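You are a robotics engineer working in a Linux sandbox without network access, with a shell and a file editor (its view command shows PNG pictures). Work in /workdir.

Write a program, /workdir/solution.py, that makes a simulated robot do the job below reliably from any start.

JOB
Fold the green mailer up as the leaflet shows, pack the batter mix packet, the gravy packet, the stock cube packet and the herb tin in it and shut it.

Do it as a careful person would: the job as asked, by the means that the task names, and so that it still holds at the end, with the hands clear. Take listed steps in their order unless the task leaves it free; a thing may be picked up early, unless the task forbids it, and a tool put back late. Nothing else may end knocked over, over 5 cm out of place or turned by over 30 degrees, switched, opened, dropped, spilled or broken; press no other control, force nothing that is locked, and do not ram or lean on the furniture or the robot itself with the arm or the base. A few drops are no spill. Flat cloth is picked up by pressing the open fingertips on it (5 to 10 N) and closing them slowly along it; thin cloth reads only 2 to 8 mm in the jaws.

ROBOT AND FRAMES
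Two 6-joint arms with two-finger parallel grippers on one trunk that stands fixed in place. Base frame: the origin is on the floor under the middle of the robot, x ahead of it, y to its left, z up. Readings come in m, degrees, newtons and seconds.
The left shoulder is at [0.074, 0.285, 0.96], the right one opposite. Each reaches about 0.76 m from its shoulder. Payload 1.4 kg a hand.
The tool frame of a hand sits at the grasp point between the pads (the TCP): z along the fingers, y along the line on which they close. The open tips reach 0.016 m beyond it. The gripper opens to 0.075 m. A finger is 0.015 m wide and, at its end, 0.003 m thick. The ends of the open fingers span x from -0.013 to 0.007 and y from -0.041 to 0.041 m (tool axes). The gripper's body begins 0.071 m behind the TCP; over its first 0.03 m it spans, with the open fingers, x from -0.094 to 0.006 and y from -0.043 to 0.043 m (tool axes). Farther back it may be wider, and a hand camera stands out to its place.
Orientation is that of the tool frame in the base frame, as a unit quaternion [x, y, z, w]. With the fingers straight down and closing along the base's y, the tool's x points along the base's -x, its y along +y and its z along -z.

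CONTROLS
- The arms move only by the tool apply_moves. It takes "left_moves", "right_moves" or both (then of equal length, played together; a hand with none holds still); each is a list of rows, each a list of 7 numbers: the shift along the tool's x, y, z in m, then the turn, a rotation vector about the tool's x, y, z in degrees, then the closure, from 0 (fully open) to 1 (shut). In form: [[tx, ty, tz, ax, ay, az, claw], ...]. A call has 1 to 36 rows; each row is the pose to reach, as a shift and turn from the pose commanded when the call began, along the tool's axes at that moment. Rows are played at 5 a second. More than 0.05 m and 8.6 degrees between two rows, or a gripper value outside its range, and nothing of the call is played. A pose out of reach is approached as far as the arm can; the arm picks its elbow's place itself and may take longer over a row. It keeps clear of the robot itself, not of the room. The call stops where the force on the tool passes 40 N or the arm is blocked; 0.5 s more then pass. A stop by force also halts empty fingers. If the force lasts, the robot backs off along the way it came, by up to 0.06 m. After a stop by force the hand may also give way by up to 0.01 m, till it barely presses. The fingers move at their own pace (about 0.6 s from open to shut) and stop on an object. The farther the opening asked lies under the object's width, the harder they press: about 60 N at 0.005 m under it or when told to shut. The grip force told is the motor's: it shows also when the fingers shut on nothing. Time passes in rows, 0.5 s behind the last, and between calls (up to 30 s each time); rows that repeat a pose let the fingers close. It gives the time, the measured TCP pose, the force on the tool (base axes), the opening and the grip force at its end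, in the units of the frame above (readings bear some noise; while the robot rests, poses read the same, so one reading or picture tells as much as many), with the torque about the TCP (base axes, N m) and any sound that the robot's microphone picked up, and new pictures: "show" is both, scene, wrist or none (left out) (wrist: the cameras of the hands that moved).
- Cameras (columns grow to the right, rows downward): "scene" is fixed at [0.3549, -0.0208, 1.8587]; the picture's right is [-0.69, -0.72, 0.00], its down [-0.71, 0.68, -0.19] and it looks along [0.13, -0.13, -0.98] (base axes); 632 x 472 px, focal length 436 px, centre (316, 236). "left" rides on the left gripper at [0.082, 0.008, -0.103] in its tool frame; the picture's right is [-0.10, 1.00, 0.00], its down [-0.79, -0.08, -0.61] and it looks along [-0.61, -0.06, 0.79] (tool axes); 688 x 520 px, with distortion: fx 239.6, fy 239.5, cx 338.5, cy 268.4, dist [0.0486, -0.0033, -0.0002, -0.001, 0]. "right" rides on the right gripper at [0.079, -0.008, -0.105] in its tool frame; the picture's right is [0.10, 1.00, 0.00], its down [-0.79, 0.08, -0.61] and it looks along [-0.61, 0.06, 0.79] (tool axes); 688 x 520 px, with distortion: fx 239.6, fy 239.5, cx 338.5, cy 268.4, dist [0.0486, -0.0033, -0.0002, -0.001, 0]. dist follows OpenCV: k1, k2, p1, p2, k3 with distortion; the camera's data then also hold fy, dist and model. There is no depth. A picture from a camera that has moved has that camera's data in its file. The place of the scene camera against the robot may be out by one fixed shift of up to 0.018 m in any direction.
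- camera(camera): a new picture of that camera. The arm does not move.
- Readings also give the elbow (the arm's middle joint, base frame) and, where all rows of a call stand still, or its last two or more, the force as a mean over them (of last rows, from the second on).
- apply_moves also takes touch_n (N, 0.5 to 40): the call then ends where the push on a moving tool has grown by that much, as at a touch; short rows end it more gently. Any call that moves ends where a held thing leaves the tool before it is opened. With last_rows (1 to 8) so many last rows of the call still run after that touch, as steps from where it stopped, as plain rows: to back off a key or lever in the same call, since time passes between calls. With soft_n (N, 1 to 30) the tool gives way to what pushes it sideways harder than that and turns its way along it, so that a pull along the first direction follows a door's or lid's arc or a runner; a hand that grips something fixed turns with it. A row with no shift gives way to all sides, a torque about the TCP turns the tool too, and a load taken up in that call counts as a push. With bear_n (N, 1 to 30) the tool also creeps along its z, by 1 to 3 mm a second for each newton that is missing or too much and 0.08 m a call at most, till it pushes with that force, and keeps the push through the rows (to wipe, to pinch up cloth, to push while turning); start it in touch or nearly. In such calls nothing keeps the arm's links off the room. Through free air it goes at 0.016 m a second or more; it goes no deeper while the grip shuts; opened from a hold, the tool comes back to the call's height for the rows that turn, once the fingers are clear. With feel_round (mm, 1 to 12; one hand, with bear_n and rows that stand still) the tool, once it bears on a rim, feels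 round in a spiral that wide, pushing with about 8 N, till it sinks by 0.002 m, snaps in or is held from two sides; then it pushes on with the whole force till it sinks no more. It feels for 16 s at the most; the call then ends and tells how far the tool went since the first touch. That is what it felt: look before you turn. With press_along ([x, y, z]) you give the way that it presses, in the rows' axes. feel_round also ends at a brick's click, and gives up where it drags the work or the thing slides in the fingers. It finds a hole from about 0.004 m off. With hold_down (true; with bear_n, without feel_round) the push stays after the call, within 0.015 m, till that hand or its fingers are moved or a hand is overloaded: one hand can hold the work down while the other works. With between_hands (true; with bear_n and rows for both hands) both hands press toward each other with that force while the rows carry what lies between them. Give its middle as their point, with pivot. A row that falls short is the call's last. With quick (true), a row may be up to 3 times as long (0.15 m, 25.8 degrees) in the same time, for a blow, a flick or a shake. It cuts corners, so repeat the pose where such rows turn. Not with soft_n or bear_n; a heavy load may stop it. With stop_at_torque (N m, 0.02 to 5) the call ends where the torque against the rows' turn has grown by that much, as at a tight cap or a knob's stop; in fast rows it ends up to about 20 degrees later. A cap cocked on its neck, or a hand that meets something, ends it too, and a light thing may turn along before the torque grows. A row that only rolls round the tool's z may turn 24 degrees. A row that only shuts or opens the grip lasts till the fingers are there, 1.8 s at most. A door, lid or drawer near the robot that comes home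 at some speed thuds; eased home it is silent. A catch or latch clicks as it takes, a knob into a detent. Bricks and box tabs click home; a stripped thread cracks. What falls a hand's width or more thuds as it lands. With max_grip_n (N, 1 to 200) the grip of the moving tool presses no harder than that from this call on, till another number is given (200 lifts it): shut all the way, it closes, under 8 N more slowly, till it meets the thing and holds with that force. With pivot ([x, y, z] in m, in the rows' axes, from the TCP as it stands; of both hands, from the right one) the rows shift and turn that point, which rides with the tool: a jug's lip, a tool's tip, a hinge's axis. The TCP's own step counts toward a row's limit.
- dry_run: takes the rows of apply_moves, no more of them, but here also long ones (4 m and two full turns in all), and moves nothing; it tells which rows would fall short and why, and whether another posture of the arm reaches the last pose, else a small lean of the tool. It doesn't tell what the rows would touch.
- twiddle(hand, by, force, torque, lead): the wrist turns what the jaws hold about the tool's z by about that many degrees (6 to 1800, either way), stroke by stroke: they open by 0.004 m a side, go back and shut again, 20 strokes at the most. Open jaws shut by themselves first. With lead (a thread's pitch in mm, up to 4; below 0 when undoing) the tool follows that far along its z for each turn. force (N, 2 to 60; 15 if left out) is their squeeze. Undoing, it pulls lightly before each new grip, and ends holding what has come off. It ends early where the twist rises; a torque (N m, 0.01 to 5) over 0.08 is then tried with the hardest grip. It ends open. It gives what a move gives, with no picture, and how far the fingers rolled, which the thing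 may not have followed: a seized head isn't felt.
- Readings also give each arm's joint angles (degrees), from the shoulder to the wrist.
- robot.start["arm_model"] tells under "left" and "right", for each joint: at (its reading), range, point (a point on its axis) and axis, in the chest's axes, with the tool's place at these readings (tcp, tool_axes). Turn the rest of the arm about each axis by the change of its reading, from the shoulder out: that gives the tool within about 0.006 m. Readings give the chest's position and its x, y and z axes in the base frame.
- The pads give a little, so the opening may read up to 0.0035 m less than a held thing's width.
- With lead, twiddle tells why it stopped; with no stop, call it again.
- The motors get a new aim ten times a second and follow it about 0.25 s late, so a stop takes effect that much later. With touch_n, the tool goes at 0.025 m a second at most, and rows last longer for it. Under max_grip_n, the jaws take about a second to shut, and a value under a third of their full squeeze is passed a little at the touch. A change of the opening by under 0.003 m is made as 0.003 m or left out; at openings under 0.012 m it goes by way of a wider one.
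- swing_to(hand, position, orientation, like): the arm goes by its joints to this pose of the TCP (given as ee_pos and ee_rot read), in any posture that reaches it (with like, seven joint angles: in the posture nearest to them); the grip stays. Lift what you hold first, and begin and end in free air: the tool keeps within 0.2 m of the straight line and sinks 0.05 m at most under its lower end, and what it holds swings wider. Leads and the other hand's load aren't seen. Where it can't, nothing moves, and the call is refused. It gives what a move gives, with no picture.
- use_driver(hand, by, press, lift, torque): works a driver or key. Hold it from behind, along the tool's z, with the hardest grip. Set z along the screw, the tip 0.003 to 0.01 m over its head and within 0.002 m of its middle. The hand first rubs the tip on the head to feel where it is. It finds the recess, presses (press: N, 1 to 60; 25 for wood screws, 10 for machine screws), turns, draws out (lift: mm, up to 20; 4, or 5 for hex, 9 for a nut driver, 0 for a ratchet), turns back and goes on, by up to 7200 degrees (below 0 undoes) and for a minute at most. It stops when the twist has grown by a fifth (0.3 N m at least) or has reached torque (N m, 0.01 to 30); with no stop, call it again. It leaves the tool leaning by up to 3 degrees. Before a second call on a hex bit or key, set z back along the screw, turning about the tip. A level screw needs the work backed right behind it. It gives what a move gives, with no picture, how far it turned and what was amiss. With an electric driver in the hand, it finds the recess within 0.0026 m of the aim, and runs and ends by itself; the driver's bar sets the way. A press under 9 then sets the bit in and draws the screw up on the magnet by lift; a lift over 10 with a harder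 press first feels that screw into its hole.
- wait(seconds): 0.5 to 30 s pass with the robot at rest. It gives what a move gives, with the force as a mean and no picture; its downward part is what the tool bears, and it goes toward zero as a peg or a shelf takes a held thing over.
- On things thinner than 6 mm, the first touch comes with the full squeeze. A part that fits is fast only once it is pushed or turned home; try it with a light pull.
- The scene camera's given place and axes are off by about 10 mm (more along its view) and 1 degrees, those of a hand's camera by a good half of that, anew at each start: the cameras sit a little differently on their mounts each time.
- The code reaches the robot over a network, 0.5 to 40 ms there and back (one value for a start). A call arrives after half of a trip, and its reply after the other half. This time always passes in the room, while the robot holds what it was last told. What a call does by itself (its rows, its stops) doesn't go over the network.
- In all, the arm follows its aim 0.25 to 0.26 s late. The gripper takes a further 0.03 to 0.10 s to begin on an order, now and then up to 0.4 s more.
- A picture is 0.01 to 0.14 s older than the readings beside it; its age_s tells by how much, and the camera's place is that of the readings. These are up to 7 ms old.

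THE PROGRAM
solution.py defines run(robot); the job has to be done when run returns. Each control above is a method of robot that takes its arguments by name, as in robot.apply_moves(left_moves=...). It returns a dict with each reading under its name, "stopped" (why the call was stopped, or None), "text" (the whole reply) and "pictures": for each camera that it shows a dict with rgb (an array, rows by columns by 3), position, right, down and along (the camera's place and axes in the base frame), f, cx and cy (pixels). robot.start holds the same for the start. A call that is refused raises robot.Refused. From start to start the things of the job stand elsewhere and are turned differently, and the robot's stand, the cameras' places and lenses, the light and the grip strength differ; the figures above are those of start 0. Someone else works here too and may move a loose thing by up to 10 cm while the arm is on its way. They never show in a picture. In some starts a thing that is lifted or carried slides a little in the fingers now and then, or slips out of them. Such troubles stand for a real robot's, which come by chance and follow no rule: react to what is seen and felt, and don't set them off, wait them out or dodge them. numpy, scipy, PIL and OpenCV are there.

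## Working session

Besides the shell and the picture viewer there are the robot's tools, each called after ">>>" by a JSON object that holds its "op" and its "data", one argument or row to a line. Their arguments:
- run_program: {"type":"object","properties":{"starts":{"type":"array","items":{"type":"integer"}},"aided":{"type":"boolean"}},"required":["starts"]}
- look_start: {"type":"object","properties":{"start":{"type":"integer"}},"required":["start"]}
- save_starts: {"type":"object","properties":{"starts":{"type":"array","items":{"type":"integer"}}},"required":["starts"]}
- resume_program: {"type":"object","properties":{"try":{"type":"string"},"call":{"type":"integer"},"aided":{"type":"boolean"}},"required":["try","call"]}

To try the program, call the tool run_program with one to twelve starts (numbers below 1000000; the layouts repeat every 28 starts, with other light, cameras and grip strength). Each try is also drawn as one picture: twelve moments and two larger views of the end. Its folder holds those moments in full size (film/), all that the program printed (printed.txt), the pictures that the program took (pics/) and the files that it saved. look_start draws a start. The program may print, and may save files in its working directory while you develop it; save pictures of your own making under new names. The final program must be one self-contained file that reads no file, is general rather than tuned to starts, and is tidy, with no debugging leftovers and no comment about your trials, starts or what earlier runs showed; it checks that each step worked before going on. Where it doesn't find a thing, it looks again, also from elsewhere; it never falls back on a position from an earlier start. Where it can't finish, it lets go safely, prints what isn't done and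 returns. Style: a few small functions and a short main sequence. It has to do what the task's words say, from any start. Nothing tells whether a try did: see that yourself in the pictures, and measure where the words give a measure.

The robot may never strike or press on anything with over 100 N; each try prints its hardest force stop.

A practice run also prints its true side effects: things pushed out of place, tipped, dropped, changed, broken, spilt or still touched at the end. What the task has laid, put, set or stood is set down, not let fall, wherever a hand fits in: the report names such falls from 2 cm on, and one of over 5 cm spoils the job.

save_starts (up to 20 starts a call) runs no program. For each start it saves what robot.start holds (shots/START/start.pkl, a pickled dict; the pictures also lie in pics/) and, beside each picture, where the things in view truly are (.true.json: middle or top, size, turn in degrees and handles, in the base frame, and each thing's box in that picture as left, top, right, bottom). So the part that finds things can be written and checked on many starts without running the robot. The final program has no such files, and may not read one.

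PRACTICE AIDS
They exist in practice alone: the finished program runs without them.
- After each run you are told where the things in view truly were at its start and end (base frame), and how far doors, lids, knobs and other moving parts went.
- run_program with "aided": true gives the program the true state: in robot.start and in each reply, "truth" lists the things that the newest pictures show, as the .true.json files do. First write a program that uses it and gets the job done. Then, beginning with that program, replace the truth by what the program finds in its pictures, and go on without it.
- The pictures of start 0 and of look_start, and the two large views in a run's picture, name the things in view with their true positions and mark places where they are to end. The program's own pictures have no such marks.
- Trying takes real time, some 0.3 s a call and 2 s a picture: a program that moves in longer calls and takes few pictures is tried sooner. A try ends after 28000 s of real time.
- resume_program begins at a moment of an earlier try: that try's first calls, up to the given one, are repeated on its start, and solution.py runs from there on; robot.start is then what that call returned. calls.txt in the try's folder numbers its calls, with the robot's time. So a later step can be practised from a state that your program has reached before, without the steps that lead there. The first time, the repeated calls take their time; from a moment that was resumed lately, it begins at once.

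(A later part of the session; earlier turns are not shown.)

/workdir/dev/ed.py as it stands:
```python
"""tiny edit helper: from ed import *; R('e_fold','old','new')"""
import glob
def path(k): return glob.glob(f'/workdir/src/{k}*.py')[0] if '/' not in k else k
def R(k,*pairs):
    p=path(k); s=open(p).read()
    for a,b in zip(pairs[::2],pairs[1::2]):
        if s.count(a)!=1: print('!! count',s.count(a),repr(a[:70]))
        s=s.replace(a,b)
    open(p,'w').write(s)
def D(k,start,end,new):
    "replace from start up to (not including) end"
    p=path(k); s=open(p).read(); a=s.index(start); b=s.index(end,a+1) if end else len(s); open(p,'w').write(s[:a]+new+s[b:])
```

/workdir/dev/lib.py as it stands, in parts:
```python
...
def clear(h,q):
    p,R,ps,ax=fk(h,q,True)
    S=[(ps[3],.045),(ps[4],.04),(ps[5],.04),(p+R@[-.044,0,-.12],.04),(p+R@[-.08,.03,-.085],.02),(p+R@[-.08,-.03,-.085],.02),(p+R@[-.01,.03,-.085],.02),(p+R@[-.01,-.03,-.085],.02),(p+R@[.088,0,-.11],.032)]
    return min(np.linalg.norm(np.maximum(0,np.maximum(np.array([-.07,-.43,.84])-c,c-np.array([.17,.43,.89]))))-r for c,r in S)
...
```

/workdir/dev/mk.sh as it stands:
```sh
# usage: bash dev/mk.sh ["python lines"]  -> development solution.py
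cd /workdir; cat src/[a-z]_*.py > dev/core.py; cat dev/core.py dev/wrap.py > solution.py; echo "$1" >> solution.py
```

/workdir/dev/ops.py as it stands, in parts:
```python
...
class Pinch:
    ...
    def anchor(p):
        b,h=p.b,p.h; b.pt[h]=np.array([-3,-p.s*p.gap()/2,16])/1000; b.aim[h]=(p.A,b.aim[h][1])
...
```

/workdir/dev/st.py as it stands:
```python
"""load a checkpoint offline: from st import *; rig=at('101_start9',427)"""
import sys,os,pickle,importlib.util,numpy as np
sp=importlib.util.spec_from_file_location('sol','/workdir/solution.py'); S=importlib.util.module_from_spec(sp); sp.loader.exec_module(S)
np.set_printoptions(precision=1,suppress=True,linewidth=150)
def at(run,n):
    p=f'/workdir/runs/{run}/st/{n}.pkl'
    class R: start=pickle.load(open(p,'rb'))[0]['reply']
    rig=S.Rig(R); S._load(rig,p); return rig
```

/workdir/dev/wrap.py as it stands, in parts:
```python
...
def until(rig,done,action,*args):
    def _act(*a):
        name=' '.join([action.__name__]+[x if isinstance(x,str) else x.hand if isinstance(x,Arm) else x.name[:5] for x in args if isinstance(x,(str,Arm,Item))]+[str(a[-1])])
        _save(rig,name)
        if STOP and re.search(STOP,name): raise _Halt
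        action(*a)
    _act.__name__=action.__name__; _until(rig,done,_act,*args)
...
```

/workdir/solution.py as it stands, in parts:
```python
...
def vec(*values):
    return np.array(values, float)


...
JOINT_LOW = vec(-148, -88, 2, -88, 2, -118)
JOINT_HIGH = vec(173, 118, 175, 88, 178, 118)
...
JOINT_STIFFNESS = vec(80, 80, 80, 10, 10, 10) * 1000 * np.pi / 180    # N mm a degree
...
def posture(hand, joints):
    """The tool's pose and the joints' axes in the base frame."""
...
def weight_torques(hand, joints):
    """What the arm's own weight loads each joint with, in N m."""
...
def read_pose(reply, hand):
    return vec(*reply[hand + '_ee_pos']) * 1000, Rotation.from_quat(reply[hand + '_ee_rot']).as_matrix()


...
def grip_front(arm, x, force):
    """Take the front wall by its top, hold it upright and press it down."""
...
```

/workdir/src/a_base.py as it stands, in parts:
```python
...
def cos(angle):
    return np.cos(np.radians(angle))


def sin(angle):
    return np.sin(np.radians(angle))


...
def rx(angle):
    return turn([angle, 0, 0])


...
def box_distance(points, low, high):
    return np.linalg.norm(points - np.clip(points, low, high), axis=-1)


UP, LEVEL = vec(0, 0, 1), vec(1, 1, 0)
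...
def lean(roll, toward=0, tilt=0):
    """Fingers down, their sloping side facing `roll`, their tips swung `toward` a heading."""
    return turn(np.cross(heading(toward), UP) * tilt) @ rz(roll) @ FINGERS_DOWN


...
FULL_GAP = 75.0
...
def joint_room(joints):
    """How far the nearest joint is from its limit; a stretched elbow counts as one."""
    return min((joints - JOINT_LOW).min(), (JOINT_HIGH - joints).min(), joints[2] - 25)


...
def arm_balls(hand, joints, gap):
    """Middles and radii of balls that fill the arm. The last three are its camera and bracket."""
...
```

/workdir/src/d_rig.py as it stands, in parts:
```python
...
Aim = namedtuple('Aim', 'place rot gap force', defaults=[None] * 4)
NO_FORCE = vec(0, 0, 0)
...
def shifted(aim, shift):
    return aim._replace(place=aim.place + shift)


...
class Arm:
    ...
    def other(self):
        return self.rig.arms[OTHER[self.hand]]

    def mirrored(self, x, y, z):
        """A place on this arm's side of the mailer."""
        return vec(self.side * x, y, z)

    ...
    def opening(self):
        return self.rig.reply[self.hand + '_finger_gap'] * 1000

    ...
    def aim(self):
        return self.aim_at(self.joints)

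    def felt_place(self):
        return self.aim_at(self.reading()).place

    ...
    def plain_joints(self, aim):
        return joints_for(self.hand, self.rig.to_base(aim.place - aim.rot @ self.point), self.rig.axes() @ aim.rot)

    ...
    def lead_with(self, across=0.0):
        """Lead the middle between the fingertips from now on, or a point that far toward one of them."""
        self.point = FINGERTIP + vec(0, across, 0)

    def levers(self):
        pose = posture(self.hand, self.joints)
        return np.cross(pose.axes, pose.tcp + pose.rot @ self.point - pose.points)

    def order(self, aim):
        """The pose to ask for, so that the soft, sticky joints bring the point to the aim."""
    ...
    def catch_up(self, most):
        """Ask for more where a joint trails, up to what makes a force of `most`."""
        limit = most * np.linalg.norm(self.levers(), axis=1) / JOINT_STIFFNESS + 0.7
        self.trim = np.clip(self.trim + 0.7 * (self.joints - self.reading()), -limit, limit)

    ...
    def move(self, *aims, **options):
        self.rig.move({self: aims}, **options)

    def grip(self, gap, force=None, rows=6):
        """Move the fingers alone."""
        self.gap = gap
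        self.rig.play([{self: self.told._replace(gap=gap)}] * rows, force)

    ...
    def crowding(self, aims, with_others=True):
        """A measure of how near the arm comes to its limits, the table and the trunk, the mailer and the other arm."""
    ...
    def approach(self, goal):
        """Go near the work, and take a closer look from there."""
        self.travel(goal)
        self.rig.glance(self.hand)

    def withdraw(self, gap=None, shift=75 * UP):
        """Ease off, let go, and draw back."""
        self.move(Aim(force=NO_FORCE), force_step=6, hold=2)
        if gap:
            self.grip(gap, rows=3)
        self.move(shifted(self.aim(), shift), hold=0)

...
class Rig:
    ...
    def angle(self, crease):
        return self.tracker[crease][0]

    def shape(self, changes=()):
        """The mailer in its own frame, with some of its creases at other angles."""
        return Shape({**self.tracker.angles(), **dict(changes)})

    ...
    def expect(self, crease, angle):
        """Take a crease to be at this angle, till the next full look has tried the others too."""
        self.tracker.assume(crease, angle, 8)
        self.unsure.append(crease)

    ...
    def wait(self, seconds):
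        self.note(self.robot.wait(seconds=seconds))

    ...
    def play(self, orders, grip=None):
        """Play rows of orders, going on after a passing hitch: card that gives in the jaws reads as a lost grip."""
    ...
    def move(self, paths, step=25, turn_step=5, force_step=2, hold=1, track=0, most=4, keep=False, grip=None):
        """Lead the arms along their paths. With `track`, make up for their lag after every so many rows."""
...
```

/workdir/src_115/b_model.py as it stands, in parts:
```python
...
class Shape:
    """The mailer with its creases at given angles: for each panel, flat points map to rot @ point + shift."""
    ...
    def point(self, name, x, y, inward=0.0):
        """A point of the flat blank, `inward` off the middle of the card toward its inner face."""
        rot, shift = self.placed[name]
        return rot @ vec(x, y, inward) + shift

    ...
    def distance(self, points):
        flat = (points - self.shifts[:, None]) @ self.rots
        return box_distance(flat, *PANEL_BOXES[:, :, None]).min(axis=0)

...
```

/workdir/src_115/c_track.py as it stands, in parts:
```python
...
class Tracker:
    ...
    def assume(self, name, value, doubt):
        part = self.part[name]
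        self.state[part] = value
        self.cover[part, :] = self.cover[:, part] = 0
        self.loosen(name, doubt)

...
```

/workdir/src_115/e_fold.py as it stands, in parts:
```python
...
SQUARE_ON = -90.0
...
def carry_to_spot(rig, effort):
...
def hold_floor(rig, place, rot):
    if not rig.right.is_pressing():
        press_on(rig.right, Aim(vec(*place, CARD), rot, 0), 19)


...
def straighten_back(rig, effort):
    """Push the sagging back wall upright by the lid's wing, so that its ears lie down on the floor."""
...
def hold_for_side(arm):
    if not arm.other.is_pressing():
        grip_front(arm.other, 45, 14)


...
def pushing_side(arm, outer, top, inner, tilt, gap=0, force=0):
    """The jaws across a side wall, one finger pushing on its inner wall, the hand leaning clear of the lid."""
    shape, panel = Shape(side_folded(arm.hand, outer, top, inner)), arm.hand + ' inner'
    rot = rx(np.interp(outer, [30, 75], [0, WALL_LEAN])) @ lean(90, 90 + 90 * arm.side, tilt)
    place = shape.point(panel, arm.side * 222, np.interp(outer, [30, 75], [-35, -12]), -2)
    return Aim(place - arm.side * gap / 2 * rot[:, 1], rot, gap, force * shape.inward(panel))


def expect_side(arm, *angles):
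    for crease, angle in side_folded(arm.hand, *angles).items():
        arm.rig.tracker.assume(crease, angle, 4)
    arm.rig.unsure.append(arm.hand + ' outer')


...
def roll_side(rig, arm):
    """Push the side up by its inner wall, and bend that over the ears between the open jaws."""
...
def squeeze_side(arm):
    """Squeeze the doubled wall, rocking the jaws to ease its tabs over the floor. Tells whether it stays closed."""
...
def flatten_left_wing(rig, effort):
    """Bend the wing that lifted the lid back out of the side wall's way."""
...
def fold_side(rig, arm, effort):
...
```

```bash
cd /workdir; cp src_115/d_rig.py src/d_rig.py; cd dev; python3 - <<'E'
from ed import *
R('d','''        self.force, self.trend, self.trim = NO_FORCE, np.zeros(6), np.zeros(6)
''','''        self.force, self.trend, self.trim, self.anchor = NO_FORCE, np.zeros(6), np.zeros(6), None
''','''        friction = vec(0.35, 0.5 + 0.09 * abs(weight_torques(self.hand, joints)[1]), 0.6, 0.7, 0.65, 0.6)
        asked = joints + friction * self.trend + self.levers() @ self.force / JOINT_STIFFNESS + self.trim
        return Aim(*posture(self.hand, np.clip(asked, JOINT_LOW, JOINT_HIGH))[:2], aim.gap, NO_FORCE)
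''','''        return self.exerting(self.force)

    def exerting(self, force):
        friction = vec(0.35, 0.5 + 0.09 * abs(weight_torques(self.hand, self.joints)[1]), 0.6, 0.7, 0.65, 0.6)
        asked = self.joints + friction * self.trend + self.levers() @ force / JOINT_STIFFNESS + self.trim
        return Aim(*posture(self.hand, np.clip(asked, JOINT_LOW, JOINT_HIGH))[:2], self.gap, NO_FORCE)

    def hold_fast(self):
        """Keep the mailer here, against the other hand's pushes, till this hand is moved."""
        self.anchor = Aim(*read_pose(self.rig.reply, self.hand))

    def resist_drift(self):
        drift = (read_pose(self.rig.reply, self.hand)[0] - self.anchor.place) * LEVEL
        self.force = np.clip(self.force - 0.2 * (drift - np.clip(drift, -1, 1)), vec(-8, -8, -30), 8)
''',
'''        for arm in paths:
            arm.trim = arm.trim * bool(track or keep)
        for first in range(0, len(rows), track or len(rows)):
            self.play([{arm: arm.order(aim) for arm, aim in row.items()} for row in rows[first:][:track or None]], grip)
            for arm in paths if track else ():
                arm.catch_up(most)
''','''        for arm in paths:
            arm.trim, arm.anchor = arm.trim * bool(track or keep), None
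        holders = [arm for arm in self.arms.values() if arm.anchor and not grip]
        for first in range(0, len(rows), track or len(rows)):
            self.play([{**{arm: arm.order(aim) for arm, aim in row.items()},
                        **{arm: arm.exerting(arm.force - arm.other.force * LEVEL) for arm in holders}}
                       for row in rows[first:][:track or None]], grip)
            for arm in paths if track else ():
                arm.catch_up(most)
            for arm in holders:
                arm.resist_drift()
''')
R('e','''        grip_front(arm.other, 45, 14)
''','''        grip_front(arm.other, 45, 14)
    arm.other.hold_fast()
''','''    grip_front(arm.other, 80 if arm.side > 0 else 74, 9)
''','''    grip_front(arm.other, 80 if arm.side > 0 else 74, 9)
    arm.other.hold_fast()
''')
E
cd ..; bash dev/mk.sh "RESUME='/workdir/runs/115_start7/st/450.pkl'; STOP=r'side.* [1]\$|side left'; VERBOSE=('roll_side','squeeze'); mark('roll_side')"; python3 -c "
import ast;ast.parse(open('solution.py').read())"; grep -h 'fold_flap' runs/115_start7/log.txt | grep 'M+' | cut -c1-140
```

```text
#399 fold_flap l(-124 120 30) e(-2 3 6) F(0 2 2) g0 M+(2 2 -1 t0) LBe=-22 
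#412 fold_flap l(-69 45 27) e(0 0 0) F(-1 -2 1) g0 M+(-1 -2 1 t0) B=77 LBe=152 
```

>>> {"op": "resume_program", "data": {
  "try": "115_start7",
  "call": 450,
  "aided": true
}}

```text
start 7: the program ran to its end; ended at 631 s after 0 calls; force stops 0; side effects: kit box front is still touched; picture: runs/116_start7/film.png
truly, at the start (base frame, m): green mailer middle [0.451, 0.272, 0.741], turned -142.0 degrees; batter mix packet middle [0.659, -0.172, 0.755], turned -89.0 degrees; green mailer inside top [0.453, 0.269, 0.743], turned -142.0 degrees; gravy packet middle [0.585, -0.17, 0.754], turned -94.0 degrees; stock cube packet middle [0.511, -0.167, 0.753], turned -90.0 degrees; herb tin middle [0.437, -0.164, 0.754], turned -95.0 degrees; green mailer right inner wall middle [0.283, 0.141, 0.741], turned to 0.0 degrees (shut 90.0, open 0.0); green mailer right wall top middle [0.311, 0.163, 0.741], turned to 0.0 degrees (shut 90.0, open 0.0); green mailer right outer wall middle [0.339, 0.185, 0.741], turned to 0.0 degrees (shut 90.0, open 0.0); green mailer right back ear middle [0.404, 0.112, 0.741], turned to 0.0 degrees (shut 90.0, open 0.0); green mailer right front ear middle [0.284, 0.266, 0.741], turned to -0.0 degrees (shut 90.0, open 0.0); green mailer right lid wing middle [0.477, 0.042, 0.741], turned to 0.0 degrees (shut 90.0, open 0.0); green mailer back wall middle [0.512, 0.194, 0.741], turned to -0.0 degrees (shut 90.0, open 0.0); green mailer front wall middle [0.39, 0.35, 0.741], turned to 0.0 degrees (shut 90.0, open 0.0); green mailer lid middle [0.572, 0.117, 0.741], turned to 0.0 degrees (shut 90.0, open 0.0); pot stand frame middle [0.555, -0.565, 0.749], turned -90.0 degrees
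truly, at the end (base frame, m): green mailer middle [0.382, 0.176, 0.742], turned -93.0 degrees; batter mix packet middle [0.659, -0.172, 0.755], turned -89.0 degrees; green mailer inside top [0.386, 0.176, 0.743], turned -93.0 degrees; gravy packet middle [0.585, -0.17, 0.754], turned -94.0 degrees; stock cube packet middle [0.511, -0.167, 0.753], turned -90.0 degrees; herb tin middle [0.437, -0.164, 0.754], turned -95.0 degrees; green mailer front wall middle [0.315, 0.179, 0.774], turned to 89.0 degrees (shut 90.0, open 0.0); green mailer left front ear middle [0.35, 0.284, 0.773], turned to 86.3 degrees (shut 90.0, open 0.0); green mailer right inner wall middle [0.372, -0.013, 0.807], turned to 1.4 degrees (shut 90.0, open 0.0); green mailer left outer wall middle [0.389, 0.317, 0.742], turned to 0.0 degrees (shut 90.0, open 0.0); green mailer left back ear middle [0.431, 0.28, 0.779], turned to 87.3 degrees (shut 90.0, open 0.0); green mailer right wall top middle [0.373, 0.014, 0.784], turned to 1.3 degrees (shut 90.0, open 0.0); green mailer left wall top middle [0.391, 0.352, 0.742], turned to 0.0 degrees (shut 90.0, open 0.0); green mailer back wall middle [0.455, 0.172, 0.773], turned to 77.4 degrees (shut 90.0, open 0.0); green mailer right outer wall middle [0.375, 0.042, 0.762], turned to 38.4 degrees (shut 90.0, open 0.0); green mailer right lid wing middle [0.471, 0.049, 0.869], turned to 0.0 degrees (shut 90.0, open 0.0)
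truly, parts that move: green mailer right inner wall turns from 90 (shut) to 0 (open) degrees: 0 at the start, 0 to 9.3 on the way, 1.4 at the end; green mailer right wall top turns from 90 (shut) to 0 (open) degrees: 0 at the start, 0 to 10.2 on the way, 1.3 at the end; green mailer right outer wall turns from 90 (shut) to 0 (open) degrees: 0 at the start, 0 to 78.3 on the way, 38.4 at the end; green mailer right back ear turns from 90 (shut) to 0 (open) degrees: 0 at the start, -56.9 to 145.4 on the way, 86.3 at the end; green mailer right front ear turns from 90 (shut) to 0 (open) degrees: -0 at the start, -52.6 to 153.5 on the way, 88.7 at the end; green mailer right lid wing turns from 90 (shut) to 0 (open) degrees: 0 at the start, 0 to 0 on the way, 0 at the end; green mailer back wall turns from 90 (shut) to 0 (open) degrees: -0 at the start, -0 to 156.3 on the way, 77.4 at the end; green mailer front wall turns from 90 (shut) to 0 (open) degrees: 0 at the start, 0 to 153.5 on the way, 89 at the end
EXC PicklingError("Can't pickle <class '<run_path>.Aim'>: import of module '<run_path>' failed") [('run', 1842), ('fold_side_walls', 1433), ('fold_side', 1415)]
```

```bash
cd /workdir; awk '/before roll_side/,0' runs/116_start7/log.txt | cut -c1-170 | sed 's/^ *//'
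```

```text
(no output)
```

```bash
cd /workdir/dev; python3 - <<'E'
from ed import *
R('d',"self.anchor = Aim(*read_pose(self.rig.reply, self.hand))","self.anchor = read_pose(self.rig.reply, self.hand)[0]","self.anchor.place) * LEVEL","self.anchor) * LEVEL","if arm.anchor and not grip","if arm.anchor is not None and not grip")
E
cd ..; bash dev/mk.sh "RESUME='/workdir/runs/115_start7/st/450.pkl'; STOP=r'side.* [1]\$|side left'; VERBOSE=('roll_side','squeeze'); mark('roll_side')"; python3 dev/mock2.py 7 | tail -3
```

```text
== #490 fold_side right 1 t=51 real=1
mock done 40 calls 8 pictures 51 s
```

>>> {"op": "resume_program", "data": {
  "try": "115_start7",
  "call": 450,
  "aided": true
}}

```text
start 7: the program ran to its end; ended at 692 s after 47 calls; force stops 0; side effects: kit box front is still touched; picture: runs/117_start7/film.png
truly, at the start (base frame, m): green mailer middle [0.451, 0.272, 0.741], turned -142.0 degrees; batter mix packet middle [0.659, -0.172, 0.755], turned -89.0 degrees; green mailer inside top [0.453, 0.269, 0.743], turned -142.0 degrees; gravy packet middle [0.585, -0.17, 0.754], turned -94.0 degrees; stock cube packet middle [0.511, -0.167, 0.753], turned -90.0 degrees; herb tin middle [0.437, -0.164, 0.754], turned -95.0 degrees; green mailer right inner wall middle [0.283, 0.141, 0.741], turned to 0.0 degrees (shut 90.0, open 0.0); green mailer right wall top middle [0.311, 0.163, 0.741], turned to 0.0 degrees (shut 90.0, open 0.0); green mailer right outer wall middle [0.339, 0.185, 0.741], turned to 0.0 degrees (shut 90.0, open 0.0); green mailer right back ear middle [0.404, 0.112, 0.741], turned to 0.0 degrees (shut 90.0, open 0.0); green mailer right front ear middle [0.284, 0.266, 0.741], turned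 to -0.0 degrees (shut 90.0, open 0.0); green mailer right lid wing middle [0.477, 0.042, 0.741], turned to 0.0 degrees (shut 90.0, open 0.0); green mailer back wall middle [0.512, 0.194, 0.741], turned to -0.0 degrees (shut 90.0, open 0.0); green mailer front wall middle [0.39, 0.35, 0.741], turned to 0.0 degrees (shut 90.0, open 0.0); green mailer lid middle [0.572, 0.117, 0.741], turned to 0.0 degrees (shut 90.0, open 0.0); pot stand frame middle [0.555, -0.565, 0.749], turned -90.0 degrees
truly, at the end (base frame, m): green mailer middle [0.38, 0.166, 0.742], turned -93.0 degrees; batter mix packet middle [0.659, -0.172, 0.755], turned -89.0 degrees; green mailer inside top [0.384, 0.166, 0.743], turned -93.0 degrees; gravy packet middle [0.585, -0.17, 0.754], turned -94.0 degrees; stock cube packet middle [0.511, -0.167, 0.753], turned -90.0 degrees; herb tin middle [0.437, -0.164, 0.754], turned -95.0 degrees; green mailer front wall middle [0.313, 0.17, 0.774], turned to 88.6 degrees (shut 90.0, open 0.0); green mailer left front ear middle [0.348, 0.275, 0.773], turned to 86.3 degrees (shut 90.0, open 0.0); green mailer left outer wall middle [0.387, 0.307, 0.742], turned to 0.5 degrees (shut 90.0, open 0.0); green mailer left back ear middle [0.426, 0.271, 0.776], turned to 87.1 degrees (shut 90.0, open 0.0); green mailer right wall top middle [0.373, 0.018, 0.796], turned to 32.9 degrees (shut 90.0, open 0.0); green mailer right inner wall middle [0.375, 0.047, 0.812], turned to 71.1 degrees (shut 90.0, open 0.0); green mailer left wall top middle [0.389, 0.343, 0.742], turned to 0.0 degrees (shut 90.0, open 0.0); green mailer back wall middle [0.451, 0.163, 0.774], turned to 83.0 degrees (shut 90.0, open 0.0); green mailer right lid wing middle [0.455, 0.041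, 0.872], turned to 5.0 degrees (shut 90.0, open 0.0); green mailer right outer wall middle [0.374, 0.038, 0.767], turned to 51.7 degrees (shut 90.0, open 0.0)
truly, parts that move: green mailer right inner wall turns from 90 (shut) to 0 (open) degrees: 0 at the start, 0 to 120.9 on the way, 71.1 at the end; green mailer right wall top turns from 90 (shut) to 0 (open) degrees: 0 at the start, 0 to 66.6 on the way, 32.9 at the end; green mailer right outer wall turns from 90 (shut) to 0 (open) degrees: 0 at the start, 0 to 90.4 on the way, 51.7 at the end; green mailer right back ear turns from 90 (shut) to 0 (open) degrees: 0 at the start, 0 to 95.5 on the way, 84 at the end; green mailer right front ear turns from 90 (shut) to 0 (open) degrees: -0 at the start, -0 to 91 on the way, 89.6 at the end; green mailer right lid wing turns from 90 (shut) to 0 (open) degrees: 0 at the start, 0 to 5 on the way, 5 at the end; green mailer back wall turns from 90 (shut) to 0 (open) degrees: -0 at the start, -0 to 91.7 on the way, 83 at the end; green mailer front wall turns from 90 (shut) to 0 (open) degrees: 0 at the start, 0 to 90.8 on the way, 88.6 at the end
== #497 fold_side right 1 t=692 real=194
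```

```bash
cd /workdir; awk '/before roll_side/,0' runs/117_start7/log.txt | cut -c1-170 | sed 's/^ *//'
```

```text
== #462 before roll_side t=644 real=42
#463 travel<approach r(270 -36 92) e(0 -1 -4) F(0 0 0) g0 Lid=1 
#464 LOOK r 0.93 d(0 -1 1) err(7 3 0)
#465 l(-46 -69 40) e(-3 -4 -2) F(1 -1 12) g2 r(258 -42 42) e(3 -7 -4) F(0 0 1) g0
#465 roll_side r(258 -42 42) e(3 -7 -4) F(0 0 1) g0 
#466 l(-46 -69 40) e(-3 -4 -2) F(0 2 12) g2 r(240 -40 41) e(1 -5 -2) F(1 -1 2) g0
#467 l(-46 -69 40) e(-3 -4 -2) F(1 0 12) g2 r(223 -37 40) e(0 -2 -2) F(1 -1 1) g0
#468 l(-46 -69 40) e(-3 -4 -1) F(-2 0 13) g2 r(210 -35 45) e(-1 0 -3) F(0 0 -1) g0
#469 l(-46 -69 40) e(-3 -4 -1) F(-2 1 11) g2 r(197 -31 72) e(-6 4 10) F(1 0 -2) g0 RO=41
#470 l(-45 -69 40) e(-3 -4 -1) F(-2 0 12) g2 r(190 -34 79) e(-4 -1 5) F(0 -1 -2) g0 RO=46
#471 l(-45 -69 40) e(-3 -4 -1) F(-2 0 12) g2 r(180 -30 87) e(-2 0 2) F(1 0 -1) g0 RO=52
#472 l(-45 -69 40) e(-2 -4 -1) F(-3 0 12) g2 r(171 -23 93) e(2 1 -2) F(0 0 -1) g6 RO=58
#473 l(-45 -69 40) e(-2 -4 -1) F(-1 0 10) g2 r(157 -20 100) e(0 -2 -2) F(0 0 -1) g15 RO=66 RT=3
#474 l(-45 -69 40) e(-3 -3 -1) F(-2 -1 9) g2 r(161 -15 97) e(20 -3 -9) F(9 -2 3) g25 RO=64 RT=5 RI=5
#475 l(-48 -68 40) e(-6 -3 -1) F(-5 0 13) g2 r(160 -9 96) e(36 1 -10) F(15 -2 6) g33 M+(-5 3 1 t0) RO=59 RT=10 RI=10
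#476 l(-60 -66 40) e(-17 -1 -1) F(-9 -1 16) g2 r(83 -11 107) e(-24 -2 4) F(3 -2 -1) g41 M+(-15 4 2 t0) RFe=91 RBe=91 RW=5 RO=90 RT=16 RI=13
#477 l(-56 -67 41) e(-13 -1 -1) F(-4 0 12) g2 r(77 -11 104) e(-23 -3 11) F(3 -2 2) g54 M+(5 -1 0 t0) RT=28
#478 l(-56 -67 41) e(-13 -1 -1) F(-6 0 12) g2 r(82 -8 88) e(-12 -1 7) F(2 -1 2) g57 RBe=93 RT=40
#479 l(-52 -68 40) e(-9 -2 -1) F(-5 0 10) g2 r(93 -7 70) e(3 1 1) F(1 -2 3) g64 M+(5 0 -1 t0) RO=88 RT=67
#480 l(-52 -67 40) e(-9 -2 -2) F(-6 1 14) g2 r(92 -7 60) e(1 1 5) F(1 -2 5) g64 RBe=96 RT=62 RI=36
#481 l(-52 -68 40) e(-9 -2 -2) F(-6 0 14) g2 r(97 -7 47) e(3 2 1) F(1 -1 5) g64 RBe=93 RO=90 RT=52 RI=77
#482 l(-52 -68 40) e(-10 -2 -2) F(-4 1 14) g2 r(97 -6 38) e(-4 5 5) F(0 -2 4) g59 RBe=89 RT=50 RI=93
#483 l(-49 -68 40) e(-6 -3 -2) F(-3 1 11) g2 r(97 -7 33) e(-5 4 4) F(-1 0 5) g48 M+(3 -1 -1 t0) RI=100
#483 roll_side r(97 -7 33) e(-5 4 4) F(-1 0 5) g48 
#484 l(-42 -70 40) e(1 -5 -1) F(-3 1 8) g2 r(93 -11 30) e(-10 -1 2) F(1 -2 1) g32 M+(8 -3 -1 t0) B=81 RI=103
#484 squeeze_side r(93 -11 30) e(-10 -1 2) F(1 -2 1) g32 
#485 grip r(100 -12 30) e(-3 -2 2) F(4 -1 3) g18 RT=53 RI=115
#486 l(-33 -73 41) e(9 -8 -1) F(-6 1 12) g2 r(113 -15 30) e(10 -5 0) F(9 -3 2) g13 M+(9 -3 1 t0) RT=61 RI=119
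#486 squeeze_side r(113 -15 30) e(10 -5 0) F(9 -3 2) g13 
#487 grip r(110 -15 29) e(7 -5 -1) F(3 -2 2) g20 RT=56 RI=116
#488 l(-33 -73 40) e(9 -7 -1) F(-4 1 11) g2 r(109 -14 29) e(6 -4 -7) F(-1 0 -1) g20 B=83 RT=53 RI=114
#489 l(-35 -72 40) e(8 -7 -1) F(-1 0 10) g2 r(108 -14 29) e(5 -4 -7) F(-2 2 -1) g20
#489 squeeze_side r(108 -14 29) e(5 -4 -7) F(-2 2 -1) g20 
#490 grip r(112 -13 30) e(9 -3 -6) F(-1 0 -2) g9 RT=59 RI=121
#491 fold_side r(111 -13 29) e(8 -3 -1) F(1 0 2) g9 
#494 withdraw<fold_side r(102 -7 102) e(-1 3 -3) F(-1 0 0) g38 RBe=84 RO=52 RT=33 RI=71 
#497 LOOK sr 0.75 at(389 170 -92) err(9 4 1) RO~47/52
== #497 fold_side right 1 t=692 real=194
```

```bash
cd /workdir; for r in 102 103 104; do echo R$r; awk '/roll_side r\(2/,/squeeze_side/' runs/${r}_start9/log.txt | grep 'RT=\|RI=\|RBe\|B=' | sed 's/^ *//' | cut -c1-150 | tail -12; done; grep -l 'RT=10[0-9]\|RT=9[0-9]' runs/*/log.txt | tr '\n' ' '; grep -h 'straighten' runs/10[234]_start9/log.txt | cut -c1-140
```

```text
R102
R103
R104
runs/072_start21/log.txt runs/076_start21/log.txt runs/095_start9/log.txt runs/101_start9/log.txt runs/102_start9/log.txt runs/103_start9/log.txt runs/104_start9/log.txt 
```

```bash
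cd /workdir; for r in 101 102 103 104; do echo R$r; grep 'RT=\|RI=\|SNAP\|PEEK' runs/${r}_start9/log.txt | sed 's/^ *//' | cut -c1-150 | head -7; done; echo; grep 'LT=\|LI=' runs/104_start9/log.txt | sed 's/^ *//' | cut -c1-150 | head -14; grep -l straighten runs/*/log.txt | tr '\n' ' '
```

```text
R101
#383 crease_side r(221 -37 23) e(1 -2 -2) F(1 0 -2) g0 l(-46 -79 41) e(-4 -5 -1) F(-2 1 13) g2 M+(-1 -4 0 t0) RO=10 RT=8 RI=7 
#390 crease_side r(133 -6 110) e(-1 4 2) F(2 -2 0) g30 RFe=89 RBe=87 RO=81 RT=6 RI=5 
#391 crease_side r(251 -29 129) e(1 1 -1) F(0 0 -1) g0 RO=40 RT=1 RI=1 
#418 r(146 -17 101) e(5 -4 -4) F(2 -1 -1) g25 RBe=88 RO=76 RT=3
#420 r(113 -10 100) e(6 -1 -3) F(5 -3 2) g42 RO=90 RT=15 RI=12
#421 r(103 -9 89) e(3 -2 -4) F(5 -3 2) g54 RT=37
#422 r(97 -9 78) e(4 -2 -4) F(2 -2 3) g60 RT=55
R102
#428 r(94 -3 35) e(-9 9 6) F(2 0 2) g34 RI=48
#429 grip r(99 -3 34) e(-4 9 5) F(5 1 3) g22 RT=96 RI=65
#430 r(100 -2 36) e(-3 10 6) F(-1 1 0) g18 RT=84 RI=82
#431 r(103 -2 36) e(0 10 6) F(0 1 2) g15 RT=77 RI=93
#432 r(104 -2 36) e(1 10 6) F(-2 2 3) g12 RT=71 RI=104
#433 r(104 -2 37) e(1 10 7) F(-5 3 3) g14 RT=68
#434 r(103 -4 35) e(0 8 5) F(2 -1 2) g12 RT=70
R103
#428 exp r(94 -3 35) e(-9 9 6) F(2 0 2) g34 RI=48 
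#429 grip r(99 -3 34) e(-4 9 5) F(5 1 3) g22 RT=96 RI=65
PEEK RT=95.5 RI=65.1
#431 exp r(102 -2 36) e(-1 10 6) F(-1 1 0) g17 RT=82 RI=85 
PEEK RT=82.4 RI=85.2
#433 exp r(104 -2 37) e(1 10 7) F(-2 2 2) g13 RT=72 RI=102 
PEEK RT=71.8 RI=102.1
R104
#428 squeeze_side r(94 -2 33) e(-9 8 5) F(2 0 1) g34 RI=49 
#429 grip r(98 -3 33) e(-5 7 5) F(5 0 3) g23 RT=97 RI=63
#430 squeeze_side r(106 -4 35) e(3 6 5) F(7 0 3) g12 RT=71 RI=109 
#431 grip r(104 -6 33) e(1 4 3) F(3 -1 1) g19 RI=99
#433 squeeze_side r(103 -9 33) e(0 1 -3) F(-3 2 0) g19 RT=75 RI=93 
#434 grip r(103 -9 34) e(0 1 -2) F(-2 2 0) g16 RI=97
#435 grip r(106 -9 34) e(3 1 -2) F(-1 1 0) g9 RT=70 RI=110

#481 crease_side l(-218 -37 27) e(1 -2 2) F(-3 1 -1) g0 r(51 -64 38) e(6 0 -4) F(-2 2 12) g2 M+(2 0 0 t3) LO=13 LT=7 LI=6 
#489 crease_side l(-250 -27 128) e(0 3 -2) F(1 0 -2) g0 LT=1 LI=1 
#503 l(-149 -18 104) e(0 -2 -1) F(-2 0 0) g20 LO=74 LT=3
#505 l(-116 -7 104) e(-1 2 -1) F(-3 2 0) g38 LBe=90 LO=90 LT=9 LI=8
#506 l(-105 -7 98) e(-1 1 0) F(-4 0 2) g48 LT=23 LI=13
#507 l(-97 -7 88) e(0 0 0) F(-1 -1 3) g56 LT=40
#508 l(-92 -7 75) e(0 0 0) F(-1 -1 4) g62 LT=57
#509 l(-93 -8 60) e(-2 0 -2) F(0 0 2) g65 LO=88 LT=79
#510 l(-97 -8 50) e(-5 0 0) F(0 -1 4) g65 LO=86 LT=94
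#511 l(-98 -8 39) e(-1 2 2) F(-1 -1 3) g62 LT=89 LI=35
#512 l(-105 -8 30) e(-2 3 1) F(2 0 4) g48 LO=89 LT=98 LI=50
#513 squeeze_side l(-97 -9 28) e(6 1 0) F(0 -1 2) g31 LI=55 
#514 grip l(-100 -9 28) e(3 1 0) F(-4 -2 3) g22 LT=92 LI=69
#515 squeeze_side l(-108 -11 29) e(-5 -1 -1) F(-8 -2 2) g12 LT=80 LI=100 
runs/101_start9/log.txt runs/115_start0/log.txt runs/115_start7/log.txt runs/117_start7/log.txt 
```

```bash
cd /workdir; bash dev/mk.sh "RESUME='/workdir/runs/115_start13/st/115.pkl'; STOP=r' [1]\$|STEP|before hold_floor_for_back2'; VERBOSE=('lift_lid',)
_ll=lift_lid
def lift_lid(rig,e):
    try: _ll(rig,e)
    finally:
        _log(rig.reply['text'][:1500]); raise _Halt"
```

```text
(no output)
```

>>> {"op": "resume_program", "data": {
  "try": "115_start13",
  "call": 115,
  "aided": true
}}

```text
start 13: the program ran to its end; ended at 221 s after 36 calls; force stops 1, the hardest at 41 N; side effects: kit box is still touched; picture: runs/118_start13/film.png
truly, at the start (base frame, m): green mailer middle [0.454, 0.107, 0.741], turned -37.0 degrees; batter mix packet middle [0.509, -0.339, 0.755], turned 94.0 degrees; green mailer inside top [0.457, 0.11, 0.743], turned -37.0 degrees; gravy packet middle [0.583, -0.337, 0.754], turned 89.0 degrees; stock cube packet middle [0.657, -0.336, 0.753], turned 93.0 degrees; herb tin middle [0.731, -0.334, 0.754], turned 88.0 degrees; green mailer left front ear middle [0.288, 0.111, 0.741], turned to -0.0 degrees (shut 90.0, open 0.0); green mailer front wall middle [0.394, 0.029, 0.741], turned to 0.0 degrees (shut 90.0, open 0.0); green mailer left outer wall middle [0.342, 0.193, 0.741], turned to 0.0 degrees (shut 90.0, open 0.0); green mailer left wall top middle [0.314, 0.215, 0.741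], turned to 0.0 degrees (shut 90.0, open 0.0); green mailer left inner wall middle [0.286, 0.236, 0.741], turned to 0.0 degrees (shut 90.0, open 0.0); green mailer right front ear middle [0.502, -0.052, 0.741], turned to -0.0 degrees (shut 90.0, open 0.0); green mailer left back ear middle [0.407, 0.267, 0.741], turned to 0.0 degrees (shut 90.0, open 0.0); green mailer right outer wall middle [0.566, 0.022, 0.741], turned to 0.0 degrees (shut 90.0, open 0.0); green mailer back wall middle [0.515, 0.186, 0.741], turned to -0.0 degrees (shut 90.0, open 0.0); green mailer right wall top middle [0.595, 0.0, 0.741], turned to 0.0 degrees (shut 90.0, open 0.0)
truly, at the end (base frame, m): green mailer middle [0.381, 0.166, 0.741], turned -90.0 degrees; batter mix packet middle [0.509, -0.339, 0.755], turned 94.0 degrees; green mailer inside top [0.385, 0.166, 0.743], turned -90.0 degrees; gravy packet middle [0.583, -0.337, 0.754], turned 89.0 degrees; stock cube packet middle [0.657, -0.336, 0.753], turned 93.0 degrees; herb tin middle [0.731, -0.334, 0.754], turned 88.0 degrees; green mailer right outer wall middle [0.38, 0.025, 0.742], turned to 0.3 degrees (shut 90.0, open 0.0); green mailer right front ear middle [0.297, 0.037, 0.773], turned to -34.9 degrees (shut 90.0, open 0.0); green mailer right wall top middle [0.38, -0.01, 0.742], turned to 0.2 degrees (shut 90.0, open 0.0); green mailer front wall middle [0.314, 0.167, 0.774], turned to 89.9 degrees (shut 90.0, open 0.0); green mailer right inner wall middle [0.38, -0.046, 0.742], turned to 0.1 degrees (shut 90.0, open 0.0); green mailer right back ear middle [0.478, 0.031, 0.742], turned to 0.3 degrees (shut 90.0, open 0.0); green mailer left lid wing middle [0.579, 0.284, 0.753], turned to 29.0 degrees (shut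 90.0, open 0.0); green mailer back wall middle [0.48, 0.166, 0.742], turned to 0.2 degrees (shut 90.0, open 0.0); green mailer left back ear middle [0.479, 0.301, 0.742], turned to 1.2 degrees (shut 90.0, open 0.0); green mailer lid middle [0.577, 0.166, 0.742], turned to -0.4 degrees (shut 90.0, open 0.0)
truly, parts that move: green mailer left front ear turns from 90 (shut) to 0 (open) degrees: -0 at the start, -68.1 to 0.5 on the way, -34.4 at the end; green mailer front wall turns from 90 (shut) to 0 (open) degrees: 0 at the start, 0 to 158.1 on the way, 89.9 at the end; green mailer left outer wall turns from 90 (shut) to 0 (open) degrees: 0 at the start, 0 to 0.2 on the way, 0 at the end; green mailer left wall top turns from 90 (shut) to 0 (open) degrees: 0 at the start, 0 to 0.1 on the way, 0 at the end; green mailer left inner wall turns from 90 (shut) to 0 (open) degrees: 0 at the start, 0 to 0 on the way, -0 at the end; green mailer right front ear turns from 90 (shut) to 0 (open) degrees: -0 at the start, -68.1 to 0.2 on the way, -34.9 at the end; green mailer left back ear turns from 90 (shut) to 0 (open) degrees: 0 at the start, 0 to 1.2 on the way, 1.2 at the end; green mailer right outer wall turns from 90 (shut) to 0 (open) degrees: 0 at the start, 0 to 8.4 on the way, 0.3 at the end
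stopped in row 3 (right hand): the force on the tool passed its limit at 41 N (the readings are from after the stop); the commanded pose is now the measured one
```

```bash
cd /workdir; awk '/#148/,0' runs/118_start13/log.txt | cut -c1-200 | sed 's/^ *//' | grep -v 'chest\|elbow\|ee_'
```

```text
#148 l(-112 213 4) e(-4 1 0) F(0 -3 2) g75 r(92 -26 -2) e(5 -3 -5) F(1 0 23) g0 LW=28
#148 lift_lid l(-112 213 4) e(-4 1 0) F(0 -3 2) g75 
#149 l(-109 208 35) e(-4 4 -12) F(-1 2 -2) g75 r(92 -26 -2) e(5 -3 -5) F(1 -1 24) g0 Lid=3 LW=32 RO=2
#150 l(-110 194 86) e(-5 10 -2) F(1 -1 -2) g75 r(92 -26 -1) e(5 -4 -4) F(1 -1 22) g0 M+(1 -1 0 t8) Lid=10 RBe=7 RO=8
!#151 stopped stopped in row 3 (right hand): the force on the tool passed its limit at 41 N (the readings are from after the
#151 lift_lid l(-107 149 120) e(0 0 0) F(1 -3 0) g75 M+(-3 -3 2 t0) Lid=-0 LW=29 RBe=0 RO=0 
clock: 220.6
left_contact_force: [-2.9, -0.6, -0.1]
left_ft_torque: [-0.05, 0.02, 0.0]
left_finger_gap: 0.0749
left_gripper_force: 0.0
left_joint angles: [-15.2, 66.0, 0.0, 44.0, 75.8, 21.3, -3.7]
right_contact_force: [-0.1, -2.3, 6.4]
right_ft_torque: [0.0, 0.02, 0.0]
right_finger_gap: 0.0
right_gripper_force: 40.6
right_joint angles: [49.9, 44.1, 0.0, 97.6, 15.0, 74.6, -56.8]
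left joints allow a turn about the tool's z of: [120.0, -120.0]
stops so far: 1, the hardest at 41 N
stopped in row 3 (right hand): the force on the tool passed its limit at 41 N (the readings are from after the stop); the commanded pose is now the measured one
```

```bash
cd /workdir/dev; python3 - <<'E'
from ed import *
D('e','def straighten_back(','def hold_for_side(','''def wing_is_clear(arm):
    return arm.rig.shape().point(arm.hand + ' wing', arm.side * 140, 167)[1] > 66


def flatten_wing(rig, arm, effort):
    """Bend a wing back out of the side wall's way."""
    rot = {'left': lean(160, 75, 40), 'right': lean(48, 115, 40)}[arm.hand]
    hold_for_side(arm)
    arm.approach(Aim(arm.mirrored(150, 0, 165), rot, 0))
    rig.expect(arm.hand + ' wing', 0)
    arm.move(Aim(arm.mirrored(138, 30, 148)), Aim(arm.mirrored(138, 100 + 7 * effort, 148)), step=12, track=3)
    rig.wait(2)
    arm.move(Aim(arm.mirrored(140, 40, 150)), Aim(arm.mirrored(170, 0, 165)), hold=0)


def set_back(rig, arm, effort):
    """Push the lid by its wing till the back wall is just short of upright: its ears lie down, its wing keeps clear."""
    def at(angle, clear):
        place = rig.shape({'back': angle}).point(arm.hand + ' wing', arm.side * 130, 178, 3.5 - way * (13 + clear))
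        return Aim(place, lean(90, 90 + 80 * arm.side, 42), 0)

    start, way = rig.angle('back'), 1 if wing_is_clear(arm) else -1
    hold_for_side(arm)
    arm.approach(shifted(at(start, 13), arm.mirrored(60, -10, 30)))
    arm.move(at(start, 13), step=15, hold=0)
    rig.expect('back', 86)
    arm.move(at(86 + way * (1 + 2 * effort), 0), step=8, track=2, hold=3)
    arm.move(at(86, 10), shifted(at(86, 10), arm.mirrored(70, 0, 20)), hold=0)


''')
D('e','def flatten_left_wing(','def fold_side(','')
D('e',"    if arm is rig.left:\n        until(rig, lambda: rig.angle('left wing') < 7","        expect_side(arm, 90, 81, 98)",'''    until(rig, lambda: rig.angle(arm.hand + ' wing') < 7, flatten_wing, arm)
    until(rig, lambda: rig.shape().point(arm.hand + ' inner', arm.side * 243, 0)[2] > 45, crease_side, arm)
    until(rig, lambda: rig.angle('back') > 83 and wing_is_clear(arm), set_back, arm)
    hold_for_side(arm)
    if roll_side(rig, arm) and squeeze_side(arm):
''')
R('e','''    expect_side(arm, 50, 55, 50)
    arm.move(*path, step=10, turn_step=8, track=2, hold=0)
''','''    arm.move(*path[:rising], step=10, turn_step=8, track=2, hold=0)
    if np.linalg.norm(arm.felt_place() - arm.aim().place) > 16:
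        arm.move(*path[rising - 2::-1], shifted(path[0], away), hold=0)
        return False
    expect_side(arm, 50, 55, 50)
    arm.move(*path[rising:], step=10, turn_step=8, track=2, hold=0)
    return True
''','''    path = [pushing_side(arm, *row) for row in rows]
''','''    path, rising = [pushing_side(arm, *row) for row in rows], sum(row[0] < 80 for row in rows)
''','''    """Push the side up by its inner wall, and bend that over the ears between the open jaws."""''','''    """Push the side up by its inner wall and, if nothing is in its way, bend that over the ears between the jaws."""''')
R('e','''            arm.withdraw(gap=min(arm.opening() + 27, FULL_GAP) if arm.opening() > 1 else None)
''','''            arm.withdraw(min(arm.opening() + 27, FULL_GAP) * (arm.opening() > 1), 20 * UP - 70 * arm.aim().rot[:, 2])
''')
D('e','def carry_to_spot(',"    rig.tracker.assume('place', [*rig.spot[:2], SQUARE_ON], vec(10, 10, 3))\n    arm.withdraw",'''def carry_to_spot(rig, effort):
    def carrying(held):
        return [Aim(shift + rot @ held.place + 2 * UP, rot @ held.rot, 0, NO_FORCE)
                for shift, rot in (toward_spot(rig, share) for share in (0, 0.5, 1))]

    arm = min(rig.arms.values(), key=lambda arm: arm.crowding(carrying(on_front(arm, 40, 90)), False) // 300)
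    grip_front(arm, 40, 3)
    arm.move(*carrying(arm.aim()), step=10, turn_step=3, track=2, most=7 + effort, hold=3)
''')
D('e','def grip_front(','def hold_floor(','''def on_front(arm, x, angle):
    inward = 90 + 90 * arm.side
    return Aim(Shape({'front': angle}).point('front', arm.side * x, -106.5), rx(90 - angle) @ lean(inward, inward, 31))


def grip_front(arm, x, force):
    """Take the front wall by its top, hold it upright and press it down."""
    arm.lead_with()
    arm.approach(shifted(on_front(arm, x, arm.rig.angle('front')), 75 * UP)._replace(gap=38))
    arm.move(on_front(arm, x, arm.rig.angle('front')), step=15, track=3)
    arm.grip(0, 50)
    arm.move(on_front(arm, x, 89)._replace(force=-force * UP), force_step=3)


''')
E
cd ..; bash dev/mk.sh; cd dev; python3 - <<'E'
from st import *
from scipy.spatial.distance import cdist
rig=at('115_start13',115); v=S.vec
def left_at(angle,x=-78,lever=120):
    b=np.interp(angle,[20,60,120],[25,10,0])
    return S.Aim(v(x,66.5+lever*S.cos(angle),3+lever*S.sin(angle)),S.lean(90+b,b,np.interp(angle,[90,130,145],[58,48,28])),0)
def ev(x,y,roll,tow,tilt,gap):
    out=[]
    for pl in ((385,180,-90),(367,260,-90),(350,180,-80)):
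        rig.tracker.assume('place',pl,v(1,1,1))
        q=rig.right.plain_joints(S.Aim(v(x,y,3),S.lean(roll,tow,tilt))); m,r=S.arm_balls('right',q,gap); up=m[:,2]>775
        d=min((rig.tracker.shape({'back':b,'front':f}).distance(m[up])-r[up]).min() for b,f in((106,92),(90,80)))
        ml,rl=S.arm_balls('left',rig.left.plain_joints(left_at(103)),0)
        out.append((S.joint_room(q),d,(cdist(m,ml)-r[:,None]-rl).min(),(S.box_distance(m[11:],*S.TRUNK)-r[11:]).min()))
    return np.min(out,axis=0)
print('old',ev(85,-25,200,178,28,0))
res=[]
for x in (20,40,60):
  for y in (-15,-5,5,15):
    for roll in (130,145,160,175):
      for tilt in (24,30,36):
        e=ev(x,y,roll,roll,tilt,56); res.append((min(e[0]+5,*e[1:]),x,y,roll,tilt,e))
for x in (20,40,60):
  for r in sorted([r for r in res if r[1]==x],key=lambda r:-r[0])[:3]: print(r[1:])
for pl in ((273,120,-64),(300,219,-69),(336,184,-69),(385,180,-90),(300,260,-110),(480,260,-90),(385,50,-90)):
    rig.tracker.assume('place',pl,v(1,1,1))
    c=lambda held:[S.Aim(s+R@held.place+2*S.UP,R@held.rot,0) for s,R in (S.toward_spot(rig,k) for k in (0,.5,1))]
    print(pl,[round(a.crowding(c(S.on_front(a,40,90)),False)) for a in rig.arms.values()])
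E
```

```text
old [ 47.7  -8.8 131.6  93.2]
(20, -5, 130, 36, array([25.9, -9.4, 76. , 58.9]))
(20, -15, 130, 30, array([  8.4, -11.2,  69.4,  48.8]))
(20, -15, 160, 36, array([ 33.2, -14.3,  89.1, 106.1]))
(40, -15, 130, 30, array([ 25. , -11.2,  85.1,  48.8]))
(40, -5, 130, 36, array([ 36.9, -12.1,  92.2,  58.9]))
(40, -15, 160, 36, array([ 42.4, -14.3, 108.6, 108.4]))
(60, -5, 145, 36, array([ 48.7, -11.1, 116.9,  85.3]))
(60, -15, 130, 30, array([ 36.1, -11.2, 101.9,  48.8]))
(60, -15, 145, 30, array([ 39. , -11.6, 108.7,  75.2]))
(273, 120, -64) [3021, 347]
(300, 219, -69) [2743, 205]
(336, 184, -69) [411, 205]
(385, 180, -90) [205, 205]
(300, 260, -110) [605, 2490]
(480, 260, -90) [205, 538]
(385, 50, -90) [205, 205]
```

```bash
cd /workdir/dev; python3 - <<'E'
from st import *
rig=at('115_start13',115); v=S.vec
def ev(x,y,roll,tow,tilt,gap):
    out=[]
    for pl in ((385,180,-90),(367,260,-90),(365,180,-84)):
        rig.tracker.assume('place',pl,v(1,1,1))
        q=rig.right.plain_joints(S.Aim(v(x,y,3),S.lean(roll,tow,tilt))); m,r=S.arm_balls('right',q,gap); up=m[:,2]>785
        d=[(rig.tracker.shape(c).distance(m[up])-r[up]).min() for c in({'back':105,'front':0},{'back':0,'front':86})]
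        out.append((S.joint_room(q),*d))
    return np.min(out,axis=0)
print('old',ev(85,-25,200,178,28,0))
for gap in (0,50):
 res=[]
 for x in (20,40,60):
  for y in (-25,-15,-5,5,15):
    for roll in (130,145,160,175,190):
      for tilt in (24,30,36):
        e=ev(x,y,roll,roll,tilt,gap); res.append((min(e[0],*e[1:]),x,y,roll,tilt,e))
 for x in (20,40,60):
  for r in sorted([r for r in res if r[1]==x],key=lambda r:-r[0])[:2]: print(gap,r[1:])
E
```

```text
old [47.7 -4.5 13. ]
0 (20, -15, 130, 36, array([28.7,  7. ,  4.6]))
0 (20, -25, 130, 30, array([13.3,  6.8,  1.4]))
0 (40, -25, 160, 36, array([44.9,  1.5,  4.6]))
0 (40, -25, 130, 30, array([28. ,  6.8,  1.4]))
0 (60, -25, 160, 36, array([52.5,  4.9,  4.6]))
0 (60, -25, 130, 30, array([38.6,  6.8, -0.1]))
50 (20, -5, 130, 36, array([25.9, -2.7, -0.8]))
50 (20, -15, 130, 30, array([ 8.4, -2.8, -4.3]))
50 (40, -15, 130, 30, array([25. , -2.8, -4.3]))
50 (40, -25, 130, 24, array([ 5.6, -2.6, -6.4]))
50 (60, -15, 160, 36, array([50.2, -4.5, -5.2]))
50 (60, -15, 145, 30, array([39. , -6.4, -4.5]))
```

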